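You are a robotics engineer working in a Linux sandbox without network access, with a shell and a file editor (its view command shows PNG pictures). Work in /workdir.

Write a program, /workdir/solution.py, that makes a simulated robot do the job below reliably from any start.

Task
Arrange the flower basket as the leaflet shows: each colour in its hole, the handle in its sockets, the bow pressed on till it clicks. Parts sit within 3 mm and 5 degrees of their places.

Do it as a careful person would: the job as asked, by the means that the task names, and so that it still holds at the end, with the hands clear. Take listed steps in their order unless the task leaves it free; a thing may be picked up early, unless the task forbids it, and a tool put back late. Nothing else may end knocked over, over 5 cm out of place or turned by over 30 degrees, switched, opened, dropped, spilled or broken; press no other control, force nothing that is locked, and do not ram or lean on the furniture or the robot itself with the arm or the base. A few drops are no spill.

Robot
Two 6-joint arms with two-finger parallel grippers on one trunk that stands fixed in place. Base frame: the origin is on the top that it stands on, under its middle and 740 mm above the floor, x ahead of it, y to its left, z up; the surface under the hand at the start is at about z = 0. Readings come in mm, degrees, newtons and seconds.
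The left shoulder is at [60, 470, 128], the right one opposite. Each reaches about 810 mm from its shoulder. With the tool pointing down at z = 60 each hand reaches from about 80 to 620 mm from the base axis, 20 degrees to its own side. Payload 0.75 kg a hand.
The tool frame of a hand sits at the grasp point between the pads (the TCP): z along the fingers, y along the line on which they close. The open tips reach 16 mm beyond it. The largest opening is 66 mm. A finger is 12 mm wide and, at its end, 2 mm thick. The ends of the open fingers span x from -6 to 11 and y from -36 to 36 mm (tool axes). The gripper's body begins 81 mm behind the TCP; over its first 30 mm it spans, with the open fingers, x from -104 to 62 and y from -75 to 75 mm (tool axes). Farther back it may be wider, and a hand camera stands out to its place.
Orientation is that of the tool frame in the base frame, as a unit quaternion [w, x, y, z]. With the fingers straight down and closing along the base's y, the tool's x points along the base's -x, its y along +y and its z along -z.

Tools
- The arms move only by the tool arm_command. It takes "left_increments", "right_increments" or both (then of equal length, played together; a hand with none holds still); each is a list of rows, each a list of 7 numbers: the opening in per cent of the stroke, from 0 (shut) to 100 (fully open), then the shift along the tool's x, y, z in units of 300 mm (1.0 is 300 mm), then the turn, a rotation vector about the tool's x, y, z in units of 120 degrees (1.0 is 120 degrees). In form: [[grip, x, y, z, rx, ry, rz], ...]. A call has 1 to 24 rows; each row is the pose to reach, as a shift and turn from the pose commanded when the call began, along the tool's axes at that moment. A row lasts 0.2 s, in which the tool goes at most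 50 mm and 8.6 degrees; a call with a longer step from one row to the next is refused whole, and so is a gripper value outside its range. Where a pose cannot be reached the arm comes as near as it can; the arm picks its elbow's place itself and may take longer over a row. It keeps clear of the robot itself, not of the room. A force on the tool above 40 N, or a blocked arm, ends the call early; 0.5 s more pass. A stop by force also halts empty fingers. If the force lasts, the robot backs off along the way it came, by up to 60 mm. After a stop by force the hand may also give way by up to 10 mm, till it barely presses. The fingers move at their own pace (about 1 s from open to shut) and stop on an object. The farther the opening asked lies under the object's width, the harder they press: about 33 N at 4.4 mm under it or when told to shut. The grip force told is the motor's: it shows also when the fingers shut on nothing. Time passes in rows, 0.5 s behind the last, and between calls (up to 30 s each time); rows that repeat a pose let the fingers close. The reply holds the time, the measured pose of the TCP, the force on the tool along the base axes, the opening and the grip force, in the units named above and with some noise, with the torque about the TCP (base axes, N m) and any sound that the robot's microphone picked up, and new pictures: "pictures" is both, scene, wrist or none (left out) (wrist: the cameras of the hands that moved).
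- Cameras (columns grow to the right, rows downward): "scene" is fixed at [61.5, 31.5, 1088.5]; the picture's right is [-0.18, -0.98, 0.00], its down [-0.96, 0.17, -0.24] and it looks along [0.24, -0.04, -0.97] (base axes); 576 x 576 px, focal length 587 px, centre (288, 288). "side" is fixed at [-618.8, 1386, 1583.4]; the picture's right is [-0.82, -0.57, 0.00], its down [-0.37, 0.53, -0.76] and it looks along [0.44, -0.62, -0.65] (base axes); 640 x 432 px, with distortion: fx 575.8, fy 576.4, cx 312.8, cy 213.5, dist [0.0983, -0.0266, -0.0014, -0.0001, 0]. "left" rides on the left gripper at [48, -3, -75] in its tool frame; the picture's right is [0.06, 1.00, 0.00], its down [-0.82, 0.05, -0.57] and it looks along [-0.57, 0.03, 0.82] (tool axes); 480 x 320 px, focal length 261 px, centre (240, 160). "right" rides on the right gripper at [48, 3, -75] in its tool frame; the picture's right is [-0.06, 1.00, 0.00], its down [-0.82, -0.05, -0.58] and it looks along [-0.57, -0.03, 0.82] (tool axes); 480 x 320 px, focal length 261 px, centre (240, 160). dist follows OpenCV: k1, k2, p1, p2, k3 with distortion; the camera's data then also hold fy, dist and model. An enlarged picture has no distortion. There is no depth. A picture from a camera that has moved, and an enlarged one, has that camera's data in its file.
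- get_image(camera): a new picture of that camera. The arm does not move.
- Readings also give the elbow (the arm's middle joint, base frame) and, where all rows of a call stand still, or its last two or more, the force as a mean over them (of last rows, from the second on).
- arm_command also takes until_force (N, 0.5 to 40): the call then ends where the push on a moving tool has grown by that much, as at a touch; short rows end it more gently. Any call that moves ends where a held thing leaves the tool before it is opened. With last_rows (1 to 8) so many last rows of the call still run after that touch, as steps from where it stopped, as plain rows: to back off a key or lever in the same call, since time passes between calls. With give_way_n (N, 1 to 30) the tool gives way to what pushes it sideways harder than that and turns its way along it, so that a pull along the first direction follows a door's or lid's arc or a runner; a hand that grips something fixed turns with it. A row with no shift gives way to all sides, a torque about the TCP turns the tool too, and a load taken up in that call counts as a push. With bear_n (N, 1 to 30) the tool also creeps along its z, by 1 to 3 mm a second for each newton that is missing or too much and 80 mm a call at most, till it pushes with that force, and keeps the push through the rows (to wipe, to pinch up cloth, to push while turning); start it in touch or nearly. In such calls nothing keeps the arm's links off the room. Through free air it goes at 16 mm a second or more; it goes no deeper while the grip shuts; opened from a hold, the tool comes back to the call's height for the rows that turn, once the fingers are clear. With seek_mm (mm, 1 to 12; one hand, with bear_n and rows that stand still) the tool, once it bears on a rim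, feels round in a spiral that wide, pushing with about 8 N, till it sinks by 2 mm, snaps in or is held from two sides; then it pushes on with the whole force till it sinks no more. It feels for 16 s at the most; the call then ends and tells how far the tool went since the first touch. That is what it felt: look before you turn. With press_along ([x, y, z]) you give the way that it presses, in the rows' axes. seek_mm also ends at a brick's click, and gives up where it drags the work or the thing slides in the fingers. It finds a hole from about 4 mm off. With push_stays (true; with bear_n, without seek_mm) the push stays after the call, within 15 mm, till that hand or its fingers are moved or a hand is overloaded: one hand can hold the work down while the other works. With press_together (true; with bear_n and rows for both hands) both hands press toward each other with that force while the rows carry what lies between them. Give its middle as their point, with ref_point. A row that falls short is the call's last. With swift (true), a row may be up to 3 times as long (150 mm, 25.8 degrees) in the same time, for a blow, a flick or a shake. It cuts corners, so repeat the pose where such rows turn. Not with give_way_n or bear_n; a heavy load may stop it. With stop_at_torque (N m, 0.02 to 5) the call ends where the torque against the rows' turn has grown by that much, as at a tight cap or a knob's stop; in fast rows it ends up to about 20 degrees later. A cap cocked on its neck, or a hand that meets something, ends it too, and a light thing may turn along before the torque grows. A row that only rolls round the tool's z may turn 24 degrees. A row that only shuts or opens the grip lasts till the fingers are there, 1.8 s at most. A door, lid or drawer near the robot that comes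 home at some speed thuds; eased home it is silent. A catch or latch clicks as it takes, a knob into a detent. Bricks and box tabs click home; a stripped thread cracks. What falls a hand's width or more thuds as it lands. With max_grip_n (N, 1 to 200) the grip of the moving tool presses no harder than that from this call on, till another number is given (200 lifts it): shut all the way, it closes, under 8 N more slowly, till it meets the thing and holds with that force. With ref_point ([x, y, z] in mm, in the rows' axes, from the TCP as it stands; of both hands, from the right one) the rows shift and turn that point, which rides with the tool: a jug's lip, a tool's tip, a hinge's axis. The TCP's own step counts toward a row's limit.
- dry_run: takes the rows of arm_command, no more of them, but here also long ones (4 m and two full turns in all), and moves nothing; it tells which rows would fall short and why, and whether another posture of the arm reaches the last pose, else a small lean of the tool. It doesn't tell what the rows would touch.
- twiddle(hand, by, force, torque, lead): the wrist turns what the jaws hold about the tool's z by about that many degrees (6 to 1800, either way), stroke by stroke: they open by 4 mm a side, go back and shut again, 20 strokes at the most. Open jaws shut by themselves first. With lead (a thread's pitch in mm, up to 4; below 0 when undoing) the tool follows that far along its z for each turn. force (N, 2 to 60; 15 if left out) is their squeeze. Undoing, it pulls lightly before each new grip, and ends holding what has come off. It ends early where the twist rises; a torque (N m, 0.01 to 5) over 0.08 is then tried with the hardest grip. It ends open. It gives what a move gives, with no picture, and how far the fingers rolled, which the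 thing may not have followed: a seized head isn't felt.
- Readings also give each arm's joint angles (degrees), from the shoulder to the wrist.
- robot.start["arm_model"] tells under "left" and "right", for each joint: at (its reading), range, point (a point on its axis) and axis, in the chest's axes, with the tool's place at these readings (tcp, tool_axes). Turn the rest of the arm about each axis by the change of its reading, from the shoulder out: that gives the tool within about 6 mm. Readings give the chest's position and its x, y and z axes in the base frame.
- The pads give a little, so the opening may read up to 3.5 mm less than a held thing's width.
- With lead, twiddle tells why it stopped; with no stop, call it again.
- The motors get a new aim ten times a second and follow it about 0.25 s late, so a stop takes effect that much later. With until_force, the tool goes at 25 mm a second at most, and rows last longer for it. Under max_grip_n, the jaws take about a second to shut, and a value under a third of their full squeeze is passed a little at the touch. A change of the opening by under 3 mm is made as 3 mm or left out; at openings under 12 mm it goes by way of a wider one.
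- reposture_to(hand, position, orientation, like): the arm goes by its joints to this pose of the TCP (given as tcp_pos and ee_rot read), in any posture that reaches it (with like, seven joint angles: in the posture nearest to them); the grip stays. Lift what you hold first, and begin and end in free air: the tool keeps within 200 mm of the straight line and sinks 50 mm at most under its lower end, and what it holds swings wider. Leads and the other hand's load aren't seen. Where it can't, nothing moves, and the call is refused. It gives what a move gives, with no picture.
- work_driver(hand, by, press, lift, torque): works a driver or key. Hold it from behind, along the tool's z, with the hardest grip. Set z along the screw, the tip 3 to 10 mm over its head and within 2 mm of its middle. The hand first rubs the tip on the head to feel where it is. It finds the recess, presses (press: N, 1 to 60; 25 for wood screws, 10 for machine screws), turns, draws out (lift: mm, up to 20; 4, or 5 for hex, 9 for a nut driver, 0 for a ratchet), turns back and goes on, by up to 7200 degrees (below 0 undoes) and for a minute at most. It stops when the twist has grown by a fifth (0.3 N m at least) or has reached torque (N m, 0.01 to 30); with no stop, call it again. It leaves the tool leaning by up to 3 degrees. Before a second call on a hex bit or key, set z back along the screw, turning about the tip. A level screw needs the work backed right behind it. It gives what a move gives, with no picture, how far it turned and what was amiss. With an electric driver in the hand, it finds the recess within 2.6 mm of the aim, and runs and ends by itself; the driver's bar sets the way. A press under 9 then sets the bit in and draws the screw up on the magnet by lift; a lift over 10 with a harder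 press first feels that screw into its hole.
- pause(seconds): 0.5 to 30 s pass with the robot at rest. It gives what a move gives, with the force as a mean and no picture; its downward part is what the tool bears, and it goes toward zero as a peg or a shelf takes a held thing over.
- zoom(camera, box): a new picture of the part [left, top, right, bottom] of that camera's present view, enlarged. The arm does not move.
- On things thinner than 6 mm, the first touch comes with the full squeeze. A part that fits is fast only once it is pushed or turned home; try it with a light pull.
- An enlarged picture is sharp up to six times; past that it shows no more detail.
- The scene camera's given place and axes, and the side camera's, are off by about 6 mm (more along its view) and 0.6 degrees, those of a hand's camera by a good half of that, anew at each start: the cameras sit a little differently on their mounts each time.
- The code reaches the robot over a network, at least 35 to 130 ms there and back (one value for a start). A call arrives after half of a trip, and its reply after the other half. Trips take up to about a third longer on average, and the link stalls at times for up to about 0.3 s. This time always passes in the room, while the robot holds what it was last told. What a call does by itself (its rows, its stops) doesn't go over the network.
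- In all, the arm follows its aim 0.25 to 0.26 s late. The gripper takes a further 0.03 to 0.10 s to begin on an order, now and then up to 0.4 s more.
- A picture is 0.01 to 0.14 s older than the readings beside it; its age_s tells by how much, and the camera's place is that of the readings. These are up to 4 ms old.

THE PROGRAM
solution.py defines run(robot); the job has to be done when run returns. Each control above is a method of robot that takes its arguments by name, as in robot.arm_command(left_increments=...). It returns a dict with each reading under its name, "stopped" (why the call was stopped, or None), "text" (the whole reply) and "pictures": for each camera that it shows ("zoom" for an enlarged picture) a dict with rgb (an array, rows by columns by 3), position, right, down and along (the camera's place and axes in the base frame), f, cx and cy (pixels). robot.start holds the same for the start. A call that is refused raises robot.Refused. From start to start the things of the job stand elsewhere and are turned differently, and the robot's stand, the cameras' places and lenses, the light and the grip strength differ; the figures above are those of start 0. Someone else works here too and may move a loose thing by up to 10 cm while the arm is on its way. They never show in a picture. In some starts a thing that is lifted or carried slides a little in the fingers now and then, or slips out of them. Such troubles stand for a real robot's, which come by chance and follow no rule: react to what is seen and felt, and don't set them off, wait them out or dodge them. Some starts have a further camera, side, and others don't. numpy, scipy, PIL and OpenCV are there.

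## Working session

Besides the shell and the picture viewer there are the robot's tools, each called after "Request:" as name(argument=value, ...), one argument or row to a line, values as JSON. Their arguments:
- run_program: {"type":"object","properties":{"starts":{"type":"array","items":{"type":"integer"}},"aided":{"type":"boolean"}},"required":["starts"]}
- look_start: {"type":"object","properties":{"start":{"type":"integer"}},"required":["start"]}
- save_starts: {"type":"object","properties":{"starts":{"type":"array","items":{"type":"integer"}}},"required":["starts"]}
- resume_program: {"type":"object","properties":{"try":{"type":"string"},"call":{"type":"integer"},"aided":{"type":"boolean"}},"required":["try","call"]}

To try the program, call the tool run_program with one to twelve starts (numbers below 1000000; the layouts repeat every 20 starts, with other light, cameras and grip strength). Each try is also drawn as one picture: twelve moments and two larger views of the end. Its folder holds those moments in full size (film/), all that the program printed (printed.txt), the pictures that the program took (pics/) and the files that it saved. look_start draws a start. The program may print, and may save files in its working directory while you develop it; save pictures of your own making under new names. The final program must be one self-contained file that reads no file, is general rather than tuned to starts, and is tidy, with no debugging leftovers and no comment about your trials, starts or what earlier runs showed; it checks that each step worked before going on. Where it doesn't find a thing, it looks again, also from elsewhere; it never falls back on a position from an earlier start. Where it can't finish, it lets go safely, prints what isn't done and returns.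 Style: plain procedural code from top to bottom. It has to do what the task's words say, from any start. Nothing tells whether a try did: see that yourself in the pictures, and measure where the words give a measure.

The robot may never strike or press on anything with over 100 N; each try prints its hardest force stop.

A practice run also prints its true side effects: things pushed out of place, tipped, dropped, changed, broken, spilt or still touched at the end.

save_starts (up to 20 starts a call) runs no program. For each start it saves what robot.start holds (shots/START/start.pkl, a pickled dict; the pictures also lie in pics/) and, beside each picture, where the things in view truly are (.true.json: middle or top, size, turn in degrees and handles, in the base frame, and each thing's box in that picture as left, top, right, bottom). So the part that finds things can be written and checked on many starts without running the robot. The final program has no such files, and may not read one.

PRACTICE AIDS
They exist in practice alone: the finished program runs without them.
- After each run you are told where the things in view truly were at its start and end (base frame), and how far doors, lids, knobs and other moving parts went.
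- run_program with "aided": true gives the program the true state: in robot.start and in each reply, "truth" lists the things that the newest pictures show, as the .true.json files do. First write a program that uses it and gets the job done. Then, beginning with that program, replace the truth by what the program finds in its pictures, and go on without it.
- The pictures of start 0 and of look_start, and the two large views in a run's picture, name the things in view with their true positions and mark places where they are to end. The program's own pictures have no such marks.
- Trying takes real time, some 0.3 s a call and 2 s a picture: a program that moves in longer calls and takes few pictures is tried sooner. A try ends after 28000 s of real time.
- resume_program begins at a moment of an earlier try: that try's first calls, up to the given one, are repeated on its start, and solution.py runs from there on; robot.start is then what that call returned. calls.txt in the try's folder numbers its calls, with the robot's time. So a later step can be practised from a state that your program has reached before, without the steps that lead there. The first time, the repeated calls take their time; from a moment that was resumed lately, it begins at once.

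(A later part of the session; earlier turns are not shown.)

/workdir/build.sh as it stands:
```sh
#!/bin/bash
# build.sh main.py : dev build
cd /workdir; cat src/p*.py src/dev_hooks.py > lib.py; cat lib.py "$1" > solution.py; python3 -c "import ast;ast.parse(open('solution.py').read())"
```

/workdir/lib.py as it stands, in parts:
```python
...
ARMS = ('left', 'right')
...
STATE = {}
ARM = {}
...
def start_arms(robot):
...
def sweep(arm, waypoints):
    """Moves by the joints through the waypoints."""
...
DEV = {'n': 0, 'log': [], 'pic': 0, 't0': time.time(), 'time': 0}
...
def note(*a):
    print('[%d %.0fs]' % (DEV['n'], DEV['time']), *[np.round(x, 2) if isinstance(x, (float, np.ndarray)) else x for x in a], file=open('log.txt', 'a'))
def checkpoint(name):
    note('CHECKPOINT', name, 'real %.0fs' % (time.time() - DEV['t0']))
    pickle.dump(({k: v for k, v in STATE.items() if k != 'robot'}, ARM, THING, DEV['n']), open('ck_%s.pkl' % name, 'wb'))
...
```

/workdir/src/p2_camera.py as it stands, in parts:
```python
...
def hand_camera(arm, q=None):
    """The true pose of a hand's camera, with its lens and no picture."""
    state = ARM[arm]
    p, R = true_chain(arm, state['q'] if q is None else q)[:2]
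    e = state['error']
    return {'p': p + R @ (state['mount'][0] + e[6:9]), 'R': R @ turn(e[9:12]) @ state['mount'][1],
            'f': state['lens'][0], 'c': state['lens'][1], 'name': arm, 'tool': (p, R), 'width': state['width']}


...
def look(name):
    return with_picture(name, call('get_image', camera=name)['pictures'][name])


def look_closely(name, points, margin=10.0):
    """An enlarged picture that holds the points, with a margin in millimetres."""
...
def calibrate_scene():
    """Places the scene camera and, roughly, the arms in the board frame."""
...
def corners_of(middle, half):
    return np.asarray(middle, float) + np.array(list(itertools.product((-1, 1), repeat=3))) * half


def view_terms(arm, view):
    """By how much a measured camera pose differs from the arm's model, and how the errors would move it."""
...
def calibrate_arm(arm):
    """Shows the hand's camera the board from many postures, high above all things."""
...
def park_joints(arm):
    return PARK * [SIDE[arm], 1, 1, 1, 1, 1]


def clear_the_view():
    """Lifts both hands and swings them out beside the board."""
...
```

View /workdir/pics/a.png

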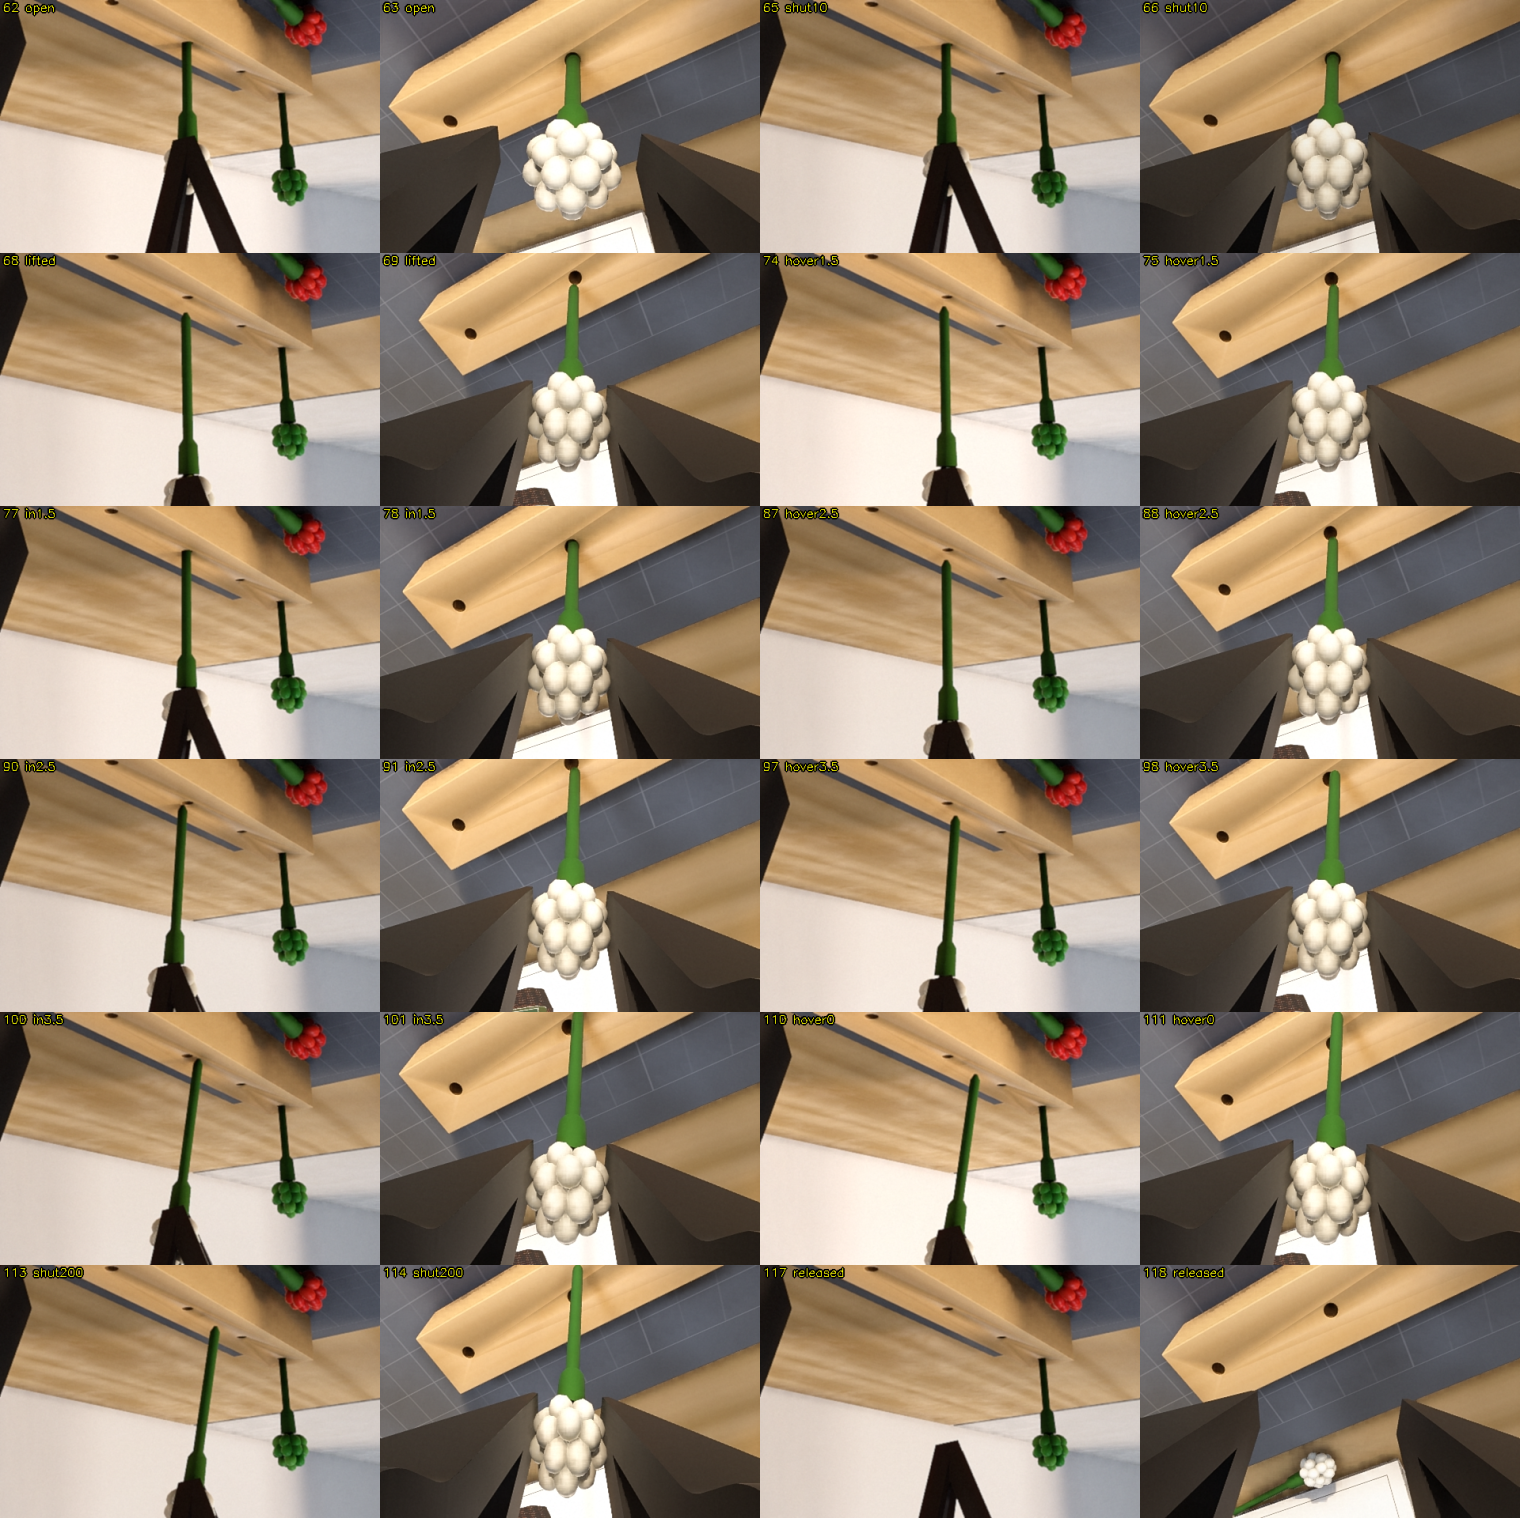

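```bash
cd /workdir
sed -i "s/'name': arm, 'tool': (p, R), 'width': state\['width'\]}/'name': arm, 'tool': (p, R), 'width': state['width'], 'q': q}/; s/    p, R = true_chain(arm, state\['q'\] if q is None else q)\[:2\]/    q = state['q'] if q is None else q\n    p, R = true_chain(arm, q)[:2]/" src/p2_camera.py
cat > e1.py <<'E'
def run(robot):
    start_arms(robot)
    clear_the_view()
    calibrate_scene()
    note('base',ARM['left']['base'][0],STATE['scene']['p'],STATE['grey'])
    for arm in ARMS:
        calibrate_arm(arm)
        note(arm,len(ARM[arm]['views']),ARM[arm]['error'])
        note('worst',np.max([abs(view_terms(arm,v)[0]*[1,1,1,57,57,57]) for v in ARM[arm]['views']],0))
        sweep(arm,[park_joints(arm)])
    DEV['tag']='tile'
    look('scene')
    for x in (-170,90):
        for y in (-320,0,320):
            look_closely('scene',corners_of([x,y,10],[135,165,0]),0)
    DEV['tag']='leaflet'
    look_closely('scene',[[180,-300,0],[180,300,0],[380,-300,265],[380,300,265]],0)
    checkpoint('cal')
E
./build.sh e1.py
```

```text
(no output)
```

Request:
run_program(
  starts=[0,1,2,3,4,5,6,7,8,9],
)

```text
start 0: the program ran to its end; ended at 79 s after 62 calls; force stops 0; side effects: none; picture: runs/010_start0/film.png
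truly, at the start (base frame, mm): stem block middle [297.0, 280.0, 24.0], turned -144.0 degrees; red bud bunch middle [413.0, 392.0, 14.0], turned -99.0 degrees; yellow bud bunch middle [464.0, -331.0, 14.0], turned 45.0 degrees; blue bud bunch middle [413.0, -409.0, 12.0], turned 150.0 degrees; pink bud bunch middle [364.0, -147.0, 14.0], turned 36.0 degrees; white bud bunch middle [421.0, 225.0, 61.0], turned -90.0 degrees; purple bud bunch middle [421.0, -270.0, 61.0], turned -90.0 degrees; green bud bunch middle [419.0, 334.0, 61.0], turned -90.0 degrees; orange bud bunch middle [421.0, -160.0, 61.0], turned -90.0 degrees; basket handle middle [310.0, -245.0, 97.0], turned -90.0 degrees; ribbon bow middle [87.0, -156.0, 8.0], turned 153.0 degrees; cane flower basket middle [345.0, 5.0, 32.0], turned -90.0 degrees; grey parts board middle [345.0, 5.0, 19.0], turned -90.0 degrees; basket leaflet middle [629.0, 9.0, 133.0], turned -91.0 degrees
truly, at the end (base frame, mm): stem block middle [297.0, 280.0, 24.0], turned -144.0 degrees; red bud bunch middle [413.0, 392.0, 14.0], turned -99.0 degrees; yellow bud bunch middle [464.0, -331.0, 14.0], turned 45.0 degrees; blue bud bunch middle [413.0, -409.0, 12.0], turned 150.0 degrees; pink bud bunch middle [364.0, -147.0, 14.0], turned 36.0 degrees; white bud bunch middle [421.0, 225.0, 61.0], turned -90.0 degrees; purple bud bunch middle [421.0, -270.0, 61.0], turned -90.0 degrees; green bud bunch middle [419.0, 334.0, 61.0], turned -90.0 degrees; orange bud bunch middle [421.0, -160.0, 61.0], turned -90.0 degrees; basket handle middle [310.0, -245.0, 97.0], turned -90.0 degrees; ribbon bow middle [87.0, -156.0, 8.0], turned 153.0 degrees

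start 1: the program ran to its end; ended at 80 s after 62 calls; force stops 0; side effects: none; picture: runs/010_start1/film.png
truly, at the start (base frame, mm): stem block middle [302.0, 318.0, 24.0], turned 151.0 degrees; red bud bunch middle [478.0, 331.0, 13.0], turned 87.0 degrees; yellow bud bunch middle [386.0, -316.0, 14.0], turned -11.0 degrees; blue bud bunch middle [444.0, -363.0, 14.0], turned -75.0 degrees; pink bud bunch middle [463.0, 191.0, 14.0], turned 137.0 degrees; white bud bunch middle [421.0, 225.0, 61.0], turned -90.0 degrees; purple bud bunch middle [421.0, -270.0, 61.0], turned -90.0 degrees; green bud bunch middle [419.0, 334.0, 61.0], turned -90.0 degrees; orange bud bunch middle [421.0, -160.0, 61.0], turned -90.0 degrees; basket handle middle [310.0, -245.0, 97.0], turned -90.0 degrees; ribbon bow middle [251.0, -274.0, 14.0], turned 46.0 degrees; cane flower basket middle [345.0, 5.0, 32.0], turned -90.0 degrees; grey parts board middle [345.0, 5.0, 19.0], turned -90.0 degrees; basket leaflet middle [622.0, 24.0, 133.0], turned -88.0 degrees
truly, at the end (base frame, mm): stem block middle [302.0, 318.0, 24.0], turned 151.0 degrees; red bud bunch middle [478.0, 331.0, 13.0], turned 87.0 degrees; yellow bud bunch middle [386.0, -316.0, 14.0], turned -11.0 degrees; blue bud bunch middle [444.0, -363.0, 14.0], turned -75.0 degrees; pink bud bunch middle [463.0, 191.0, 14.0], turned 137.0 degrees; white bud bunch middle [421.0, 225.0, 61.0], turned -90.0 degrees; purple bud bunch middle [421.0, -270.0, 61.0], turned -90.0 degrees; green bud bunch middle [419.0, 334.0, 61.0], turned -90.0 degrees; orange bud bunch middle [421.0, -160.0, 61.0], turned -90.0 degrees; basket handle middle [310.0, -245.0, 97.0], turned -90.0 degrees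; ribbon bow middle [251.0, -274.0, 14.0], turned 46.0 degrees

start 2: the program ran to its end; ended at 85 s after 62 calls; force stops 0; side effects: none; picture: runs/010_start2/film.png
truly, at the start (base frame, mm): stem block middle [236.0, 267.0, 24.0], turned -79.0 degrees; red bud bunch middle [426.0, 270.0, 14.0], turned 144.0 degrees; yellow bud bunch middle [409.0, -386.0, 12.0], turned -133.0 degrees; blue bud bunch middle [425.0, -241.0, 16.0], turned 131.0 degrees; pink bud bunch middle [421.0, -35.0, 14.0], turned -144.0 degrees; white bud bunch middle [371.0, 225.0, 61.0], turned -90.0 degrees; purple bud bunch middle [371.0, -270.0, 61.0], turned -90.0 degrees; green bud bunch middle [369.0, 334.0, 61.0], turned -90.0 degrees; orange bud bunch middle [371.0, -160.0, 61.0], turned -90.0 degrees; basket handle middle [260.0, -245.0, 97.0], turned -90.0 degrees; ribbon bow middle [58.0, -174.0, 8.0], turned 161.0 degrees; cane flower basket middle [295.0, 5.0, 32.0], turned -90.0 degrees; grey parts board middle [295.0, 5.0, 19.0], turned -90.0 degrees; basket leaflet middle [581.0, 38.0, 133.0], turned -91.0 degrees
truly, at the end (base frame, mm): stem block middle [236.0, 267.0, 24.0], turned -79.0 degrees; red bud bunch middle [426.0, 270.0, 14.0], turned 144.0 degrees; yellow bud bunch middle [409.0, -386.0, 12.0], turned -133.0 degrees; blue bud bunch middle [425.0, -241.0, 16.0], turned 131.0 degrees; pink bud bunch middle [421.0, -35.0, 14.0], turned -144.0 degrees; white bud bunch middle [371.0, 225.0, 61.0], turned -90.0 degrees; purple bud bunch middle [371.0, -270.0, 61.0], turned -90.0 degrees; green bud bunch middle [369.0, 334.0, 61.0], turned -90.0 degrees; orange bud bunch middle [371.0, -160.0, 61.0], turned -90.0 degrees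; basket handle middle [260.0, -245.0, 97.0], turned -90.0 degrees; ribbon bow middle [58.0, -174.0, 8.0], turned 161.0 degrees

start 3: the program ran to its end; ended at 81 s after 62 calls; force stops 0; side effects: none; picture: runs/010_start3/film.png
truly, at the start (base frame, mm): stem block middle [292.0, 291.0, 24.0], turned 4.0 degrees; red bud bunch middle [499.0, 228.0, 12.0], turned -118.0 degrees; yellow bud bunch middle [345.0, -400.0, 12.0], turned 148.0 degrees; blue bud bunch middle [345.0, -328.0, 14.0], turned -179.0 degrees; pink bud bunch middle [435.0, 118.0, 14.0], turned -105.0 degrees; white bud bunch middle [421.0, 225.0, 61.0], turned -90.0 degrees; purple bud bunch middle [421.0, -270.0, 61.0], turned -90.0 degrees; green bud bunch middle [419.0, 334.0, 61.0], turned -90.0 degrees; orange bud bunch middle [421.0, -160.0, 61.0], turned -90.0 degrees; basket handle middle [310.0, -245.0, 97.0], turned -90.0 degrees; ribbon bow middle [260.0, -204.0, 14.0], turned -163.0 degrees; cane flower basket middle [345.0, 5.0, 32.0], turned -90.0 degrees; grey parts board middle [345.0, 5.0, 19.0], turned -90.0 degrees; basket leaflet middle [614.0, -103.0, 133.0], turned -89.0 degrees
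truly, at the end (base frame, mm): stem block middle [292.0, 291.0, 24.0], turned 4.0 degrees; red bud bunch middle [499.0, 228.0, 12.0], turned -118.0 degrees; yellow bud bunch middle [345.0, -400.0, 12.0], turned 148.0 degrees; blue bud bunch middle [345.0, -328.0, 14.0], turned -179.0 degrees; pink bud bunch middle [435.0, 118.0, 14.0], turned -105.0 degrees; white bud bunch middle [421.0, 225.0, 61.0], turned -90.0 degrees; purple bud bunch middle [421.0, -270.0, 61.0], turned -90.0 degrees; green bud bunch middle [419.0, 334.0, 61.0], turned -90.0 degrees; orange bud bunch middle [421.0, -160.0, 61.0], turned -90.0 degrees; basket handle middle [310.0, -245.0, 97.0], turned -90.0 degrees; ribbon bow middle [260.0, -204.0, 14.0], turned -163.0 degrees

start 4: the program ran to its end; ended at 83 s after 62 calls; force stops 0; side effects: none; picture: runs/010_start4/film.png
truly, at the start (base frame, mm): stem block middle [277.0, 338.0, 24.0], turned 160.0 degrees; red bud bunch middle [319.0, 237.0, 14.0], turned -79.0 degrees; yellow bud bunch middle [360.0, -291.0, 14.0], turned -29.0 degrees; blue bud bunch middle [364.0, -362.0, 14.0], turned 38.0 degrees; pink bud bunch middle [432.0, -60.0, 14.0], turned 27.0 degrees; white bud bunch middle [421.0, 225.0, 61.0], turned -90.0 degrees; purple bud bunch middle [421.0, -270.0, 61.0], turned -90.0 degrees; green bud bunch middle [419.0, 334.0, 61.0], turned -90.0 degrees; orange bud bunch middle [421.0, -160.0, 61.0], turned -90.0 degrees; basket handle middle [310.0, -245.0, 97.0], turned -90.0 degrees; ribbon bow middle [225.0, -227.0, 14.0], turned 148.0 degrees; cane flower basket middle [345.0, 5.0, 32.0], turned -90.0 degrees; grey parts board middle [345.0, 5.0, 19.0], turned -90.0 degrees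; basket leaflet middle [620.0, -12.0, 133.0], turned -90.0 degrees
truly, at the end (base frame, mm): stem block middle [277.0, 338.0, 24.0], turned 160.0 degrees; red bud bunch middle [319.0, 237.0, 14.0], turned -79.0 degrees; yellow bud bunch middle [360.0, -291.0, 14.0], turned -29.0 degrees; blue bud bunch middle [364.0, -362.0, 14.0], turned 38.0 degrees; pink bud bunch middle [432.0, -60.0, 14.0], turned 27.0 degrees; white bud bunch middle [421.0, 225.0, 61.0], turned -90.0 degrees; purple bud bunch middle [421.0, -270.0, 61.0], turned -90.0 degrees; green bud bunch middle [419.0, 334.0, 61.0], turned -90.0 degrees; orange bud bunch middle [421.0, -160.0, 61.0], turned -90.0 degrees; basket handle middle [310.0, -245.0, 97.0], turned -90.0 degrees; ribbon bow middle [225.0, -227.0, 14.0], turned 148.0 degrees

start 5: the program ran to its end; ended at 87 s after 64 calls; force stops 0; side effects: none; picture: runs/010_start5/film.png
truly, at the start (base frame, mm): stem block middle [276.0, 278.0, 24.0], turned 142.0 degrees; red bud bunch middle [453.0, 404.0, 12.0], turned -19.0 degrees; yellow bud bunch middle [357.0, -305.0, 14.0], turned 119.0 degrees; blue bud bunch middle [497.0, -358.0, 12.0], turned -44.0 degrees; pink bud bunch middle [459.0, 115.0, 14.0], turned -51.0 degrees; white bud bunch middle [421.0, 225.0, 61.0], turned -90.0 degrees; purple bud bunch middle [421.0, -270.0, 61.0], turned -90.0 degrees; green bud bunch middle [419.0, 334.0, 61.0], turned -90.0 degrees; orange bud bunch middle [421.0, -160.0, 61.0], turned -90.0 degrees; basket handle middle [310.0, -245.0, 97.0], turned -90.0 degrees; ribbon bow middle [97.0, -146.0, 8.0], turned -106.0 degrees; cane flower basket middle [345.0, 5.0, 32.0], turned -90.0 degrees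; grey parts board middle [345.0, 5.0, 19.0], turned -90.0 degrees; basket leaflet middle [620.0, 10.0, 133.0], turned -93.0 degrees
truly, at the end (base frame, mm): stem block middle [276.0, 278.0, 24.0], turned 142.0 degrees; red bud bunch middle [453.0, 404.0, 12.0], turned -19.0 degrees; yellow bud bunch middle [357.0, -305.0, 14.0], turned 119.0 degrees; blue bud bunch middle [497.0, -358.0, 12.0], turned -44.0 degrees; pink bud bunch middle [459.0, 115.0, 14.0], turned -51.0 degrees; white bud bunch middle [421.0, 225.0, 61.0], turned -90.0 degrees; purple bud bunch middle [421.0, -270.0, 61.0], turned -90.0 degrees; green bud bunch middle [419.0, 334.0, 61.0], turned -90.0 degrees; orange bud bunch middle [421.0, -160.0, 61.0], turned -90.0 degrees; basket handle middle [310.0, -245.0, 97.0], turned -90.0 degrees; ribbon bow middle [97.0, -146.0, 8.0], turned -106.0 degrees

start 6: the program ran to its end; ended at 80 s after 62 calls; force stops 0; side effects: none; picture: runs/010_start6/film.png
truly, at the start (base frame, mm): stem block middle [307.0, 267.0, 24.0], turned 20.0 degrees; red bud bunch middle [481.0, 186.0, 14.0], turned 34.0 degrees; yellow bud bunch middle [484.0, -322.0, 11.0], turned 90.0 degrees; blue bud bunch middle [387.0, -446.0, 12.0], turned 131.0 degrees; pink bud bunch middle [450.0, 80.0, 14.0], turned -78.0 degrees; white bud bunch middle [421.0, 175.0, 61.0], turned -90.0 degrees; purple bud bunch middle [421.0, -320.0, 61.0], turned -90.0 degrees; green bud bunch middle [419.0, 284.0, 61.0], turned -90.0 degrees; orange bud bunch middle [421.0, -210.0, 61.0], turned -90.0 degrees; basket handle middle [310.0, -295.0, 97.0], turned -90.0 degrees; ribbon bow middle [180.0, -267.0, 10.0], turned -110.0 degrees; cane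 flower basket middle [345.0, -45.0, 32.0], turned -90.0 degrees; grey parts board middle [345.0, -45.0, 19.0], turned -90.0 degrees; basket leaflet middle [630.0, -45.0, 133.0], turned -90.0 degrees
truly, at the end (base frame, mm): stem block middle [307.0, 267.0, 24.0], turned 20.0 degrees; red bud bunch middle [481.0, 186.0, 14.0], turned 34.0 degrees; yellow bud bunch middle [484.0, -322.0, 11.0], turned 90.0 degrees; blue bud bunch middle [387.0, -446.0, 12.0], turned 131.0 degrees; pink bud bunch middle [450.0, 80.0, 14.0], turned -78.0 degrees; white bud bunch middle [421.0, 175.0, 61.0], turned -90.0 degrees; purple bud bunch middle [421.0, -320.0, 61.0], turned -90.0 degrees; green bud bunch middle [419.0, 284.0, 61.0], turned -90.0 degrees; orange bud bunch middle [421.0, -210.0, 61.0], turned -90.0 degrees; basket handle middle [310.0, -295.0, 97.0], turned -90.0 degrees; ribbon bow middle [180.0, -267.0, 10.0], turned -110.0 degrees; folded teal t-shirt middle [240.0, 870.0, 31.0], turned -89.0 degrees

start 7: the program ran to its end; ended at 77 s after 62 calls; force stops 0; side effects: none; picture: runs/010_start7/film.png
truly, at the start (base frame, mm): stem block middle [277.0, 265.0, 24.0], turned 103.0 degrees; red bud bunch middle [383.0, 261.0, 14.0], turned -174.0 degrees; yellow bud bunch middle [464.0, -381.0, 14.0], turned -94.0 degrees; blue bud bunch middle [389.0, -375.0, 13.0], turned -150.0 degrees; pink bud bunch middle [382.0, -101.0, 16.0], turned -96.0 degrees; white bud bunch middle [421.0, 225.0, 61.0], turned -90.0 degrees; purple bud bunch middle [421.0, -270.0, 61.0], turned -90.0 degrees; green bud bunch middle [419.0, 334.0, 61.0], turned -90.0 degrees; orange bud bunch middle [421.0, -160.0, 61.0], turned -90.0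 degrees; basket handle middle [310.0, -245.0, 97.0], turned -90.0 degrees; ribbon bow middle [151.0, -243.0, 8.0], turned -116.0 degrees; cane flower basket middle [345.0, 5.0, 32.0], turned -90.0 degrees; grey parts board middle [345.0, 5.0, 19.0], turned -90.0 degrees
truly, at the end (base frame, mm): stem block middle [277.0, 265.0, 24.0], turned 103.0 degrees; red bud bunch middle [383.0, 261.0, 14.0], turned -174.0 degrees; yellow bud bunch middle [464.0, -381.0, 14.0], turned -94.0 degrees; blue bud bunch middle [389.0, -375.0, 13.0], turned -150.0 degrees; pink bud bunch middle [382.0, -101.0, 16.0], turned -96.0 degrees; white bud bunch middle [421.0, 225.0, 61.0], turned -90.0 degrees; purple bud bunch middle [421.0, -270.0, 61.0], turned -90.0 degrees; green bud bunch middle [419.0, 334.0, 61.0], turned -90.0 degrees; orange bud bunch middle [421.0, -160.0, 61.0], turned -90.0 degrees; basket handle middle [310.0, -245.0, 97.0], turned -90.0 degrees; ribbon bow middle [151.0, -243.0, 8.0], turned -116.0 degrees

start 8: the program ran to its end; ended at 83 s after 62 calls; force stops 0; side effects: none; picture: runs/010_start8/film.png
truly, at the start (base frame, mm): stem block middle [319.0, 329.0, 24.0], turned -176.0 degrees; red bud bunch middle [477.0, 397.0, 12.0], turned -20.0 degrees; yellow bud bunch middle [492.0, -323.0, 12.0], turned -28.0 degrees; blue bud bunch middle [549.0, -266.0, 8.0], turned -26.0 degrees; pink bud bunch middle [501.0, 113.0, 12.0], turned -78.0 degrees; white bud bunch middle [421.0, 225.0, 61.0], turned -90.0 degrees; purple bud bunch middle [421.0, -270.0, 61.0], turned -90.0 degrees; green bud bunch middle [419.0, 334.0, 61.0], turned -90.0 degrees; orange bud bunch middle [421.0, -160.0, 61.0], turned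 -90.0 degrees; basket handle middle [310.0, -245.0, 97.0], turned -90.0 degrees; ribbon bow middle [202.0, -229.0, 14.0], turned 177.0 degrees; cane flower basket middle [345.0, 5.0, 32.0], turned -90.0 degrees; grey parts board middle [345.0, 5.0, 19.0], turned -90.0 degrees; basket leaflet middle [630.0, 5.0, 133.0], turned -90.0 degrees
truly, at the end (base frame, mm): stem block middle [319.0, 329.0, 24.0], turned -176.0 degrees; red bud bunch middle [477.0, 397.0, 12.0], turned -20.0 degrees; yellow bud bunch middle [492.0, -323.0, 12.0], turned -28.0 degrees; blue bud bunch middle [549.0, -266.0, 8.0], turned -26.0 degrees; pink bud bunch middle [501.0, 113.0, 12.0], turned -78.0 degrees; white bud bunch middle [421.0, 225.0, 61.0], turned -90.0 degrees; purple bud bunch middle [421.0, -270.0, 61.0], turned -90.0 degrees; green bud bunch middle [419.0, 334.0, 61.0], turned -90.0 degrees; orange bud bunch middle [421.0, -160.0, 61.0], turned -90.0 degrees; basket handle middle [310.0, -245.0, 97.0], turned -90.0 degrees; ribbon bow middle [202.0, -229.0, 14.0], turned 177.0 degrees

start 9: the program ran to its end; ended at 82 s after 62 calls; force stops 0; side effects: none; picture: runs/010_start9/film.png
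truly, at the start (base frame, mm): stem block middle [299.0, 301.0, 24.0], turned -101.0 degrees; red bud bunch middle [483.0, 331.0, 11.0], turned 102.0 degrees; yellow bud bunch middle [502.0, -218.0, 12.0], turned -140.0 degrees; blue bud bunch middle [367.0, -283.0, 14.0], turned -60.0 degrees; pink bud bunch middle [471.0, 59.0, 14.0], turned -24.0 degrees; white bud bunch middle [421.0, 225.0, 61.0], turned -90.0 degrees; purple bud bunch middle [421.0, -270.0, 61.0], turned -90.0 degrees; green bud bunch middle [419.0, 334.0, 61.0], turned -90.0 degrees; orange bud bunch middle [421.0, -160.0, 61.0], turned -90.0 degrees; basket handle middle [310.0, -245.0, 97.0], turned -90.0 degrees; ribbon bow middle [248.0, -234.0, 14.0], turned 101.0 degrees; cane flower basket middle [345.0, 5.0, 32.0], turned -90.0 degrees; grey parts board middle [345.0, 5.0, 19.0], turned -90.0 degrees; basket leaflet middle [628.0, -11.0, 133.0], turned -91.0 degrees
truly, at the end (base frame, mm): stem block middle [299.0, 301.0, 24.0], turned -101.0 degrees; red bud bunch middle [483.0, 331.0, 11.0], turned 102.0 degrees; yellow bud bunch middle [502.0, -218.0, 12.0], turned -140.0 degrees; blue bud bunch middle [367.0, -283.0, 14.0], turned -60.0 degrees; pink bud bunch middle [471.0, 59.0, 14.0], turned -24.0 degrees; white bud bunch middle [421.0, 225.0, 61.0], turned -90.0 degrees; purple bud bunch middle [421.0, -270.0, 61.0], turned -90.0 degrees; green bud bunch middle [419.0, 334.0, 61.0], turned -90.0 degrees; orange bud bunch middle [421.0, -160.0, 61.0], turned -90.0 degrees; basket handle middle [310.0, -245.0, 97.0], turned -90.0 degrees; ribbon bow middle [248.0, -234.0, 14.0], turned 101.0 degrees
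```

Request:
run_program(
  starts=[10,11,12,13,14,15,16,17,18,19],
)

```text
start 10: the program ran to its end; ended at 83 s after 62 calls; force stops 0; side effects: none; picture: runs/011_start10/film.png
truly, at the start (base frame, mm): stem block middle [290.0, 251.0, 24.0], turned 111.0 degrees; red bud bunch middle [371.0, 298.0, 14.0], turned 178.0 degrees; yellow bud bunch middle [488.0, -219.0, 12.0], turned -102.0 degrees; blue bud bunch middle [435.0, -394.0, 12.0], turned -144.0 degrees; pink bud bunch middle [379.0, 187.0, 14.0], turned -11.0 degrees; white bud bunch middle [421.0, 225.0, 61.0], turned -90.0 degrees; purple bud bunch middle [421.0, -270.0, 61.0], turned -90.0 degrees; green bud bunch middle [419.0, 334.0, 61.0], turned -90.0 degrees; orange bud bunch middle [421.0, -160.0, 61.0], turned -90.0 degrees; basket handle middle [310.0, -245.0, 97.0], turned -90.0 degrees; ribbon bow middle [199.0, -237.0, 14.0], turned -162.0 degrees; cane flower basket middle [345.0, 5.0, 32.0], turned -90.0 degrees; grey parts board middle [345.0, 5.0, 19.0], turned -90.0 degrees; basket leaflet middle [630.0, 5.0, 133.0], turned -90.0 degrees
truly, at the end (base frame, mm): stem block middle [290.0, 251.0, 24.0], turned 111.0 degrees; red bud bunch middle [371.0, 298.0, 14.0], turned 178.0 degrees; yellow bud bunch middle [488.0, -219.0, 12.0], turned -102.0 degrees; blue bud bunch middle [435.0, -394.0, 12.0], turned -144.0 degrees; pink bud bunch middle [379.0, 187.0, 14.0], turned -11.0 degrees; white bud bunch middle [421.0, 225.0, 61.0], turned -90.0 degrees; purple bud bunch middle [421.0, -270.0, 61.0], turned -90.0 degrees; green bud bunch middle [419.0, 334.0, 61.0], turned -90.0 degrees; orange bud bunch middle [421.0, -160.0, 61.0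], turned -90.0 degrees; basket handle middle [310.0, -245.0, 97.0], turned -90.0 degrees; ribbon bow middle [199.0, -237.0, 14.0], turned -162.0 degrees

start 11: the program ran to its end; ended at 81 s after 62 calls; force stops 0; side effects: none; picture: runs/011_start11/film.png
truly, at the start (base frame, mm): stem block middle [296.0, 286.0, 24.0], turned 38.0 degrees; red bud bunch middle [471.0, 315.0, 16.0], turned 65.0 degrees; yellow bud bunch middle [457.0, -321.0, 14.0], turned -15.0 degrees; blue bud bunch middle [486.0, -240.0, 11.0], turned 63.0 degrees; pink bud bunch middle [497.0, 28.0, 12.0], turned -156.0 degrees; white bud bunch middle [421.0, 225.0, 61.0], turned -90.0 degrees; purple bud bunch middle [421.0, -270.0, 61.0], turned -90.0 degrees; green bud bunch middle [419.0, 334.0, 61.0], turned -90.0 degrees; orange bud bunch middle [421.0, -160.0, 61.0], turned -90.0 degrees; basket handle middle [310.0, -245.0, 97.0], turned -90.0 degrees; ribbon bow middle [227.0, -282.0, 14.0], turned 158.0 degrees; cane flower basket middle [345.0, 5.0, 32.0], turned -90.0 degrees; grey parts board middle [345.0, 5.0, 19.0], turned -90.0 degrees; basket leaflet middle [630.0, 5.0, 133.0], turned -90.0 degrees
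truly, at the end (base frame, mm): stem block middle [296.0, 286.0, 24.0], turned 38.0 degrees; red bud bunch middle [471.0, 315.0, 16.0], turned 65.0 degrees; yellow bud bunch middle [457.0, -321.0, 14.0], turned -15.0 degrees; blue bud bunch middle [486.0, -240.0, 11.0], turned 63.0 degrees; pink bud bunch middle [497.0, 28.0, 12.0], turned -156.0 degrees; white bud bunch middle [421.0, 225.0, 61.0], turned -90.0 degrees; purple bud bunch middle [421.0, -270.0, 61.0], turned -90.0 degrees; green bud bunch middle [419.0, 334.0, 61.0], turned -90.0 degrees; orange bud bunch middle [421.0, -160.0, 61.0], turned -90.0 degrees; basket handle middle [310.0, -245.0, 97.0], turned -90.0 degrees; ribbon bow middle [227.0, -282.0, 14.0], turned 158.0 degrees

start 12: the program ran to its end; ended at 81 s after 62 calls; force stops 0; side effects: none; picture: runs/011_start12/film.png
truly, at the start (base frame, mm): stem block middle [262.0, 320.0, 24.0], turned -170.0 degrees; red bud bunch middle [229.0, 139.0, 14.0], turned 9.0 degrees; yellow bud bunch middle [342.0, -370.0, 14.0], turned 90.0 degrees; blue bud bunch middle [308.0, -280.0, 14.0], turned 20.0 degrees; pink bud bunch middle [450.0, 55.0, 12.0], turned -28.0 degrees; white bud bunch middle [371.0, 225.0, 61.0], turned -90.0 degrees; purple bud bunch middle [371.0, -270.0, 61.0], turned -90.0 degrees; green bud bunch middle [369.0, 334.0, 61.0], turned -90.0 degrees; orange bud bunch middle [371.0, -160.0, 61.0], turned -90.0 degrees; basket handle middle [260.0, -245.0, 97.0], turned -90.0 degrees; ribbon bow middle [107.0, -168.0, 8.0], turned 56.0 degrees; cane flower basket middle [295.0, 5.0, 32.0], turned -90.0 degrees; grey parts board middle [295.0, 5.0, 19.0], turned -90.0 degrees; basket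 leaflet middle [580.0, 5.0, 133.0], turned -90.0 degrees
truly, at the end (base frame, mm): stem block middle [262.0, 320.0, 24.0], turned -170.0 degrees; red bud bunch middle [229.0, 139.0, 14.0], turned 9.0 degrees; yellow bud bunch middle [342.0, -370.0, 14.0], turned 90.0 degrees; blue bud bunch middle [308.0, -280.0, 14.0], turned 20.0 degrees; pink bud bunch middle [450.0, 55.0, 12.0], turned -28.0 degrees; white bud bunch middle [371.0, 225.0, 61.0], turned -90.0 degrees; purple bud bunch middle [371.0, -270.0, 61.0], turned -90.0 degrees; green bud bunch middle [369.0, 334.0, 61.0], turned -90.0 degrees; orange bud bunch middle [371.0, -160.0, 61.0], turned -90.0 degrees; basket handle middle [260.0, -245.0, 97.0], turned -90.0 degrees; ribbon bow middle [107.0, -168.0, 8.0], turned 56.0 degrees

start 13: the program ran to its end; ended at 80 s after 62 calls; force stops 0; side effects: none; picture: runs/011_start13/film.png
truly, at the start (base frame, mm): stem block middle [282.0, 334.0, 24.0], turned -122.0 degrees; red bud bunch middle [302.0, 179.0, 14.0], turned 161.0 degrees; yellow bud bunch middle [459.0, -398.0, 10.0], turned 24.0 degrees; blue bud bunch middle [298.0, -369.0, 14.0], turned 92.0 degrees; pink bud bunch middle [483.0, 53.0, 11.0], turned 99.0 degrees; white bud bunch middle [421.0, 225.0, 61.0], turned -90.0 degrees; purple bud bunch middle [421.0, -270.0, 61.0], turned -90.0 degrees; green bud bunch middle [419.0, 334.0, 61.0], turned -90.0 degrees; orange bud bunch middle [421.0, -160.0, 61.0], turned -90.0 degrees; basket handle middle [310.0, -245.0, 97.0], turned -90.0 degrees; ribbon bow middle [234.0, -278.0, 14.0], turned 110.0 degrees; cane flower basket middle [345.0, 5.0, 32.0], turned -90.0 degrees; grey parts board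 middle [345.0, 5.0, 19.0], turned -90.0 degrees; basket leaflet middle [630.0, 5.0, 133.0], turned -90.0 degrees
truly, at the end (base frame, mm): stem block middle [282.0, 334.0, 24.0], turned -122.0 degrees; red bud bunch middle [302.0, 179.0, 14.0], turned 161.0 degrees; yellow bud bunch middle [459.0, -398.0, 10.0], turned 24.0 degrees; blue bud bunch middle [298.0, -369.0, 14.0], turned 92.0 degrees; pink bud bunch middle [483.0, 53.0, 11.0], turned 99.0 degrees; white bud bunch middle [421.0, 225.0, 61.0], turned -90.0 degrees; purple bud bunch middle [421.0, -270.0, 61.0], turned -90.0 degrees; green bud bunch middle [419.0, 334.0, 61.0], turned -90.0 degrees; orange bud bunch middle [421.0, -160.0, 61.0], turned -90.0 degrees; basket handle middle [310.0, -245.0, 97.0], turned -90.0 degrees; ribbon bow middle [234.0, -278.0, 14.0], turned 110.0 degrees

start 14: the program ran to its end; ended at 80 s after 62 calls; force stops 0; side effects: none; picture: runs/011_start14/film.png
truly, at the start (base frame, mm): stem block middle [300.0, 312.0, 24.0], turned -131.0 degrees; red bud bunch middle [401.0, 393.0, 11.0], turned 177.0 degrees; yellow bud bunch middle [340.0, -354.0, 14.0], turned -81.0 degrees; blue bud bunch middle [499.0, -259.0, 10.0], turned 145.0 degrees; pink bud bunch middle [435.0, 121.0, 14.0], turned -96.0 degrees; white bud bunch middle [421.0, 225.0, 61.0], turned -90.0 degrees; purple bud bunch middle [421.0, -270.0, 61.0], turned -90.0 degrees; green bud bunch middle [419.0, 334.0, 61.0], turned -90.0 degrees; orange bud bunch middle [421.0, -160.0, 61.0], turned -90.0 degrees; basket handle middle [310.0, -245.0, 97.0], turned -90.0 degrees; ribbon bow middle [241.0, -222.0, 14.0], turned -156.0 degrees; cane flower basket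 middle [345.0, 5.0, 32.0], turned -90.0 degrees; grey parts board middle [345.0, 5.0, 19.0], turned -90.0 degrees; basket leaflet middle [608.0, 18.0, 133.0], turned -90.0 degrees
truly, at the end (base frame, mm): stem block middle [300.0, 312.0, 24.0], turned -131.0 degrees; red bud bunch middle [401.0, 393.0, 11.0], turned 177.0 degrees; yellow bud bunch middle [340.0, -354.0, 14.0], turned -81.0 degrees; blue bud bunch middle [499.0, -259.0, 10.0], turned 145.0 degrees; pink bud bunch middle [435.0, 121.0, 14.0], turned -96.0 degrees; white bud bunch middle [421.0, 225.0, 61.0], turned -90.0 degrees; purple bud bunch middle [421.0, -270.0, 61.0], turned -90.0 degrees; green bud bunch middle [419.0, 334.0, 61.0], turned -90.0 degrees; orange bud bunch middle [421.0, -160.0, 61.0], turned -90.0 degrees; basket handle middle [310.0, -245.0, 97.0], turned -90.0 degrees; ribbon bow middle [241.0, -222.0, 14.0], turned -156.0 degrees

start 15: the program ran to its end; ended at 81 s after 62 calls; force stops 0; side effects: none; picture: runs/011_start15/film.png
truly, at the start (base frame, mm): stem block middle [317.0, 351.0, 24.0], turned 36.0 degrees; red bud bunch middle [305.0, 221.0, 14.0], turned 134.0 degrees; yellow bud bunch middle [440.0, -273.0, 40.0], turned 148.0 degrees; blue bud bunch middle [392.0, -365.0, 14.0], turned -160.0 degrees; pink bud bunch middle [417.0, 25.0, 39.0], turned -74.0 degrees; white bud bunch middle [421.0, 225.0, 61.0], turned -90.0 degrees; purple bud bunch middle [419.0, -269.0, 61.0], turned -90.0 degrees; green bud bunch middle [419.0, 334.0, 61.0], turned -90.0 degrees; orange bud bunch middle [421.0, -160.0, 61.0], turned -90.0 degrees; basket handle middle [310.0, -245.0, 97.0], turned -90.0 degrees; ribbon bow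 middle [185.0, -183.0, 11.0], turned 63.0 degrees; cane flower basket middle [345.0, 5.0, 32.0], turned -90.0 degrees; grey parts board middle [345.0, 5.0, 19.0], turned -90.0 degrees; basket leaflet middle [630.0, 5.0, 133.0], turned -90.0 degrees
truly, at the end (base frame, mm): stem block middle [317.0, 351.0, 24.0], turned 36.0 degrees; red bud bunch middle [305.0, 221.0, 14.0], turned 134.0 degrees; yellow bud bunch middle [440.0, -273.0, 40.0], turned 148.0 degrees; blue bud bunch middle [392.0, -365.0, 14.0], turned -160.0 degrees; pink bud bunch middle [417.0, 25.0, 39.0], turned -74.0 degrees; white bud bunch middle [421.0, 225.0, 61.0], turned -90.0 degrees; purple bud bunch middle [419.0, -269.0, 61.0], turned -90.0 degrees; green bud bunch middle [419.0, 334.0, 61.0], turned -90.0 degrees; orange bud bunch middle [421.0, -160.0, 61.0], turned -90.0 degrees; basket handle middle [310.0, -245.0, 97.0], turned -90.0 degrees; ribbon bow middle [185.0, -183.0, 11.0], turned 63.0 degrees

start 16: the program ran to its end; ended at 77 s after 62 calls; force stops 0; side effects: none; picture: runs/011_start16/film.png
truly, at the start (base frame, mm): stem block middle [278.0, 133.0, 24.0], turned 98.0 degrees; red bud bunch middle [303.0, 316.0, 14.0], turned -64.0 degrees; yellow bud bunch middle [454.0, -425.0, 13.0], turned 145.0 degrees; blue bud bunch middle [464.0, -307.0, 14.0], turned 153.0 degrees; pink bud bunch middle [334.0, -175.0, 14.0], turned -87.0 degrees; white bud bunch middle [421.0, 175.0, 61.0], turned -90.0 degrees; purple bud bunch middle [421.0, -320.0, 61.0], turned -90.0 degrees; green bud bunch middle [419.0, 284.0, 61.0], turned -90.0 degrees; orange bud bunch middle [421.0, -210.0, 61.0], turned -90.0 degrees; basket handle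 middle [310.0, -295.0, 97.0], turned -90.0 degrees; ribbon bow middle [237.0, -321.0, 14.0], turned 149.0 degrees; cane flower basket middle [345.0, -45.0, 32.0], turned -90.0 degrees; grey parts board middle [345.0, -45.0, 19.0], turned -90.0 degrees
truly, at the end (base frame, mm): stem block middle [278.0, 133.0, 24.0], turned 98.0 degrees; red bud bunch middle [303.0, 316.0, 14.0], turned -64.0 degrees; yellow bud bunch middle [454.0, -425.0, 13.0], turned 145.0 degrees; blue bud bunch middle [464.0, -307.0, 14.0], turned 153.0 degrees; pink bud bunch middle [334.0, -175.0, 14.0], turned -87.0 degrees; white bud bunch middle [421.0, 175.0, 61.0], turned -90.0 degrees; purple bud bunch middle [421.0, -320.0, 61.0], turned -90.0 degrees; green bud bunch middle [419.0, 284.0, 61.0], turned -90.0 degrees; orange bud bunch middle [421.0, -210.0, 61.0], turned -90.0 degrees; basket handle middle [310.0, -295.0, 97.0], turned -90.0 degrees; ribbon bow middle [237.0, -321.0, 14.0], turned 149.0 degrees

start 17: the program ran to its end; ended at 87 s after 66 calls; force stops 0; side effects: none; picture: runs/011_start17/film.png
truly, at the start (base frame, mm): stem block middle [285.0, 348.0, 24.0], turned -176.0 degrees; red bud bunch middle [299.0, 182.0, 14.0], turned -68.0 degrees; yellow bud bunch middle [465.0, -369.0, 14.0], turned -169.0 degrees; blue bud bunch middle [401.0, -403.0, 12.0], turned -151.0 degrees; pink bud bunch middle [492.0, 150.0, 11.0], turned 75.0 degrees; white bud bunch middle [421.0, 225.0, 61.0], turned -90.0 degrees; purple bud bunch middle [421.0, -270.0, 61.0], turned -90.0 degrees; green bud bunch middle [419.0, 334.0, 61.0], turned -90.0 degrees; orange bud bunch middle [421.0, -160.0, 61.0], turned -90.0 degrees; basket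 handle middle [310.0, -245.0, 97.0], turned -90.0 degrees; ribbon bow middle [243.0, -265.0, 14.0], turned 54.0 degrees; cane flower basket middle [345.0, 5.0, 32.0], turned -90.0 degrees; grey parts board middle [345.0, 5.0, 19.0], turned -90.0 degrees; basket leaflet middle [630.0, 5.0, 133.0], turned -90.0 degrees
truly, at the end (base frame, mm): stem block middle [285.0, 348.0, 24.0], turned -176.0 degrees; red bud bunch middle [299.0, 182.0, 14.0], turned -68.0 degrees; yellow bud bunch middle [465.0, -369.0, 14.0], turned -169.0 degrees; blue bud bunch middle [401.0, -403.0, 12.0], turned -151.0 degrees; pink bud bunch middle [492.0, 150.0, 11.0], turned 75.0 degrees; white bud bunch middle [421.0, 225.0, 61.0], turned -90.0 degrees; purple bud bunch middle [421.0, -270.0, 61.0], turned -90.0 degrees; green bud bunch middle [419.0, 334.0, 61.0], turned -90.0 degrees; orange bud bunch middle [421.0, -160.0, 61.0], turned -90.0 degrees; basket handle middle [310.0, -245.0, 97.0], turned -90.0 degrees; ribbon bow middle [243.0, -265.0, 14.0], turned 54.0 degrees

start 18: the program ran to its end; ended at 95 s after 69 calls; force stops 0; side effects: none; picture: runs/011_start18/film.png
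truly, at the start (base frame, mm): stem block middle [280.0, 300.0, 24.0], turned 164.0 degrees; red bud bunch middle [472.0, 322.0, 14.0], turned -139.0 degrees; yellow bud bunch middle [470.0, -366.0, 14.0], turned -15.0 degrees; blue bud bunch middle [457.0, -215.0, 14.0], turned 7.0 degrees; pink bud bunch middle [412.0, 132.0, 14.0], turned 94.0 degrees; white bud bunch middle [421.0, 225.0, 61.0], turned -90.0 degrees; purple bud bunch middle [421.0, -270.0, 61.0], turned -90.0 degrees; green bud bunch middle [419.0, 334.0, 61.0], turned -90.0 degrees; orange bud bunch middle [421.0, -160.0, 61.0], turned -90.0 degrees; basket handle middle [310.0, -245.0, 97.0], turned -90.0 degrees; ribbon bow middle [136.0, -177.0, 8.0], turned -20.0 degrees; cane flower basket middle [345.0, 5.0, 32.0], turned -90.0 degrees; grey parts board middle [345.0, 5.0, 19.0], turned -90.0 degrees; basket leaflet middle [618.0, 49.0, 133.0], turned -91.0 degrees
truly, at the end (base frame, mm): stem block middle [280.0, 300.0, 24.0], turned 164.0 degrees; red bud bunch middle [472.0, 322.0, 14.0], turned -139.0 degrees; yellow bud bunch middle [470.0, -366.0, 14.0], turned -15.0 degrees; blue bud bunch middle [457.0, -215.0, 14.0], turned 7.0 degrees; pink bud bunch middle [412.0, 132.0, 14.0], turned 94.0 degrees; white bud bunch middle [421.0, 225.0, 61.0], turned -90.0 degrees; purple bud bunch middle [421.0, -270.0, 61.0], turned -90.0 degrees; green bud bunch middle [419.0, 334.0, 61.0], turned -90.0 degrees; orange bud bunch middle [421.0, -160.0, 61.0], turned -90.0 degrees; basket handle middle [310.0, -245.0, 97.0], turned -90.0 degrees; ribbon bow middle [136.0, -177.0, 8.0], turned -20.0 degrees

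start 19: the program ran to its end; ended at 78 s after 62 calls; force stops 0; side effects: none; picture: runs/011_start19/film.png
truly, at the start (base frame, mm): stem block middle [282.0, 169.0, 24.0], turned 89.0 degrees; red bud bunch middle [522.0, 323.0, 10.0], turned -14.0 degrees; yellow bud bunch middle [349.0, -396.0, 14.0], turned 143.0 degrees; blue bud bunch middle [373.0, -443.0, 14.0], turned -167.0 degrees; pink bud bunch middle [462.0, -75.0, 14.0], turned -32.0 degrees; white bud bunch middle [421.0, 125.0, 61.0], turned -90.0 degrees; purple bud bunch middle [421.0, -370.0, 61.0], turned -90.0 degrees; green bud bunch middle [419.0, 234.0, 61.0], turned -90.0 degrees; orange bud bunch middle [421.0, -260.0, 61.0], turned -90.0 degrees; basket handle middle [310.0, -345.0, 97.0], turned -90.0 degrees; ribbon bow middle [224.0, -388.0, 14.0], turned -146.0 degrees; cane flower basket middle [345.0, -95.0, 32.0], turned -90.0 degrees; grey parts board middle [345.0, -95.0, 19.0], turned -90.0 degrees
truly, at the end (base frame, mm): stem block middle [282.0, 169.0, 24.0], turned 89.0 degrees; red bud bunch middle [522.0, 323.0, 10.0], turned -14.0 degrees; yellow bud bunch middle [349.0, -396.0, 14.0], turned 143.0 degrees; blue bud bunch middle [373.0, -443.0, 14.0], turned -167.0 degrees; pink bud bunch middle [462.0, -75.0, 14.0], turned -32.0 degrees; white bud bunch middle [421.0, 125.0, 61.0], turned -90.0 degrees; purple bud bunch middle [421.0, -370.0, 61.0], turned -90.0 degrees; green bud bunch middle [419.0, 234.0, 61.0], turned -90.0 degrees; orange bud bunch middle [421.0, -260.0, 61.0], turned -90.0 degrees; basket handle middle [310.0, -345.0, 97.0], turned -90.0 degrees; ribbon bow middle [224.0, -388.0, 14.0], turned -146.0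 degrees
```

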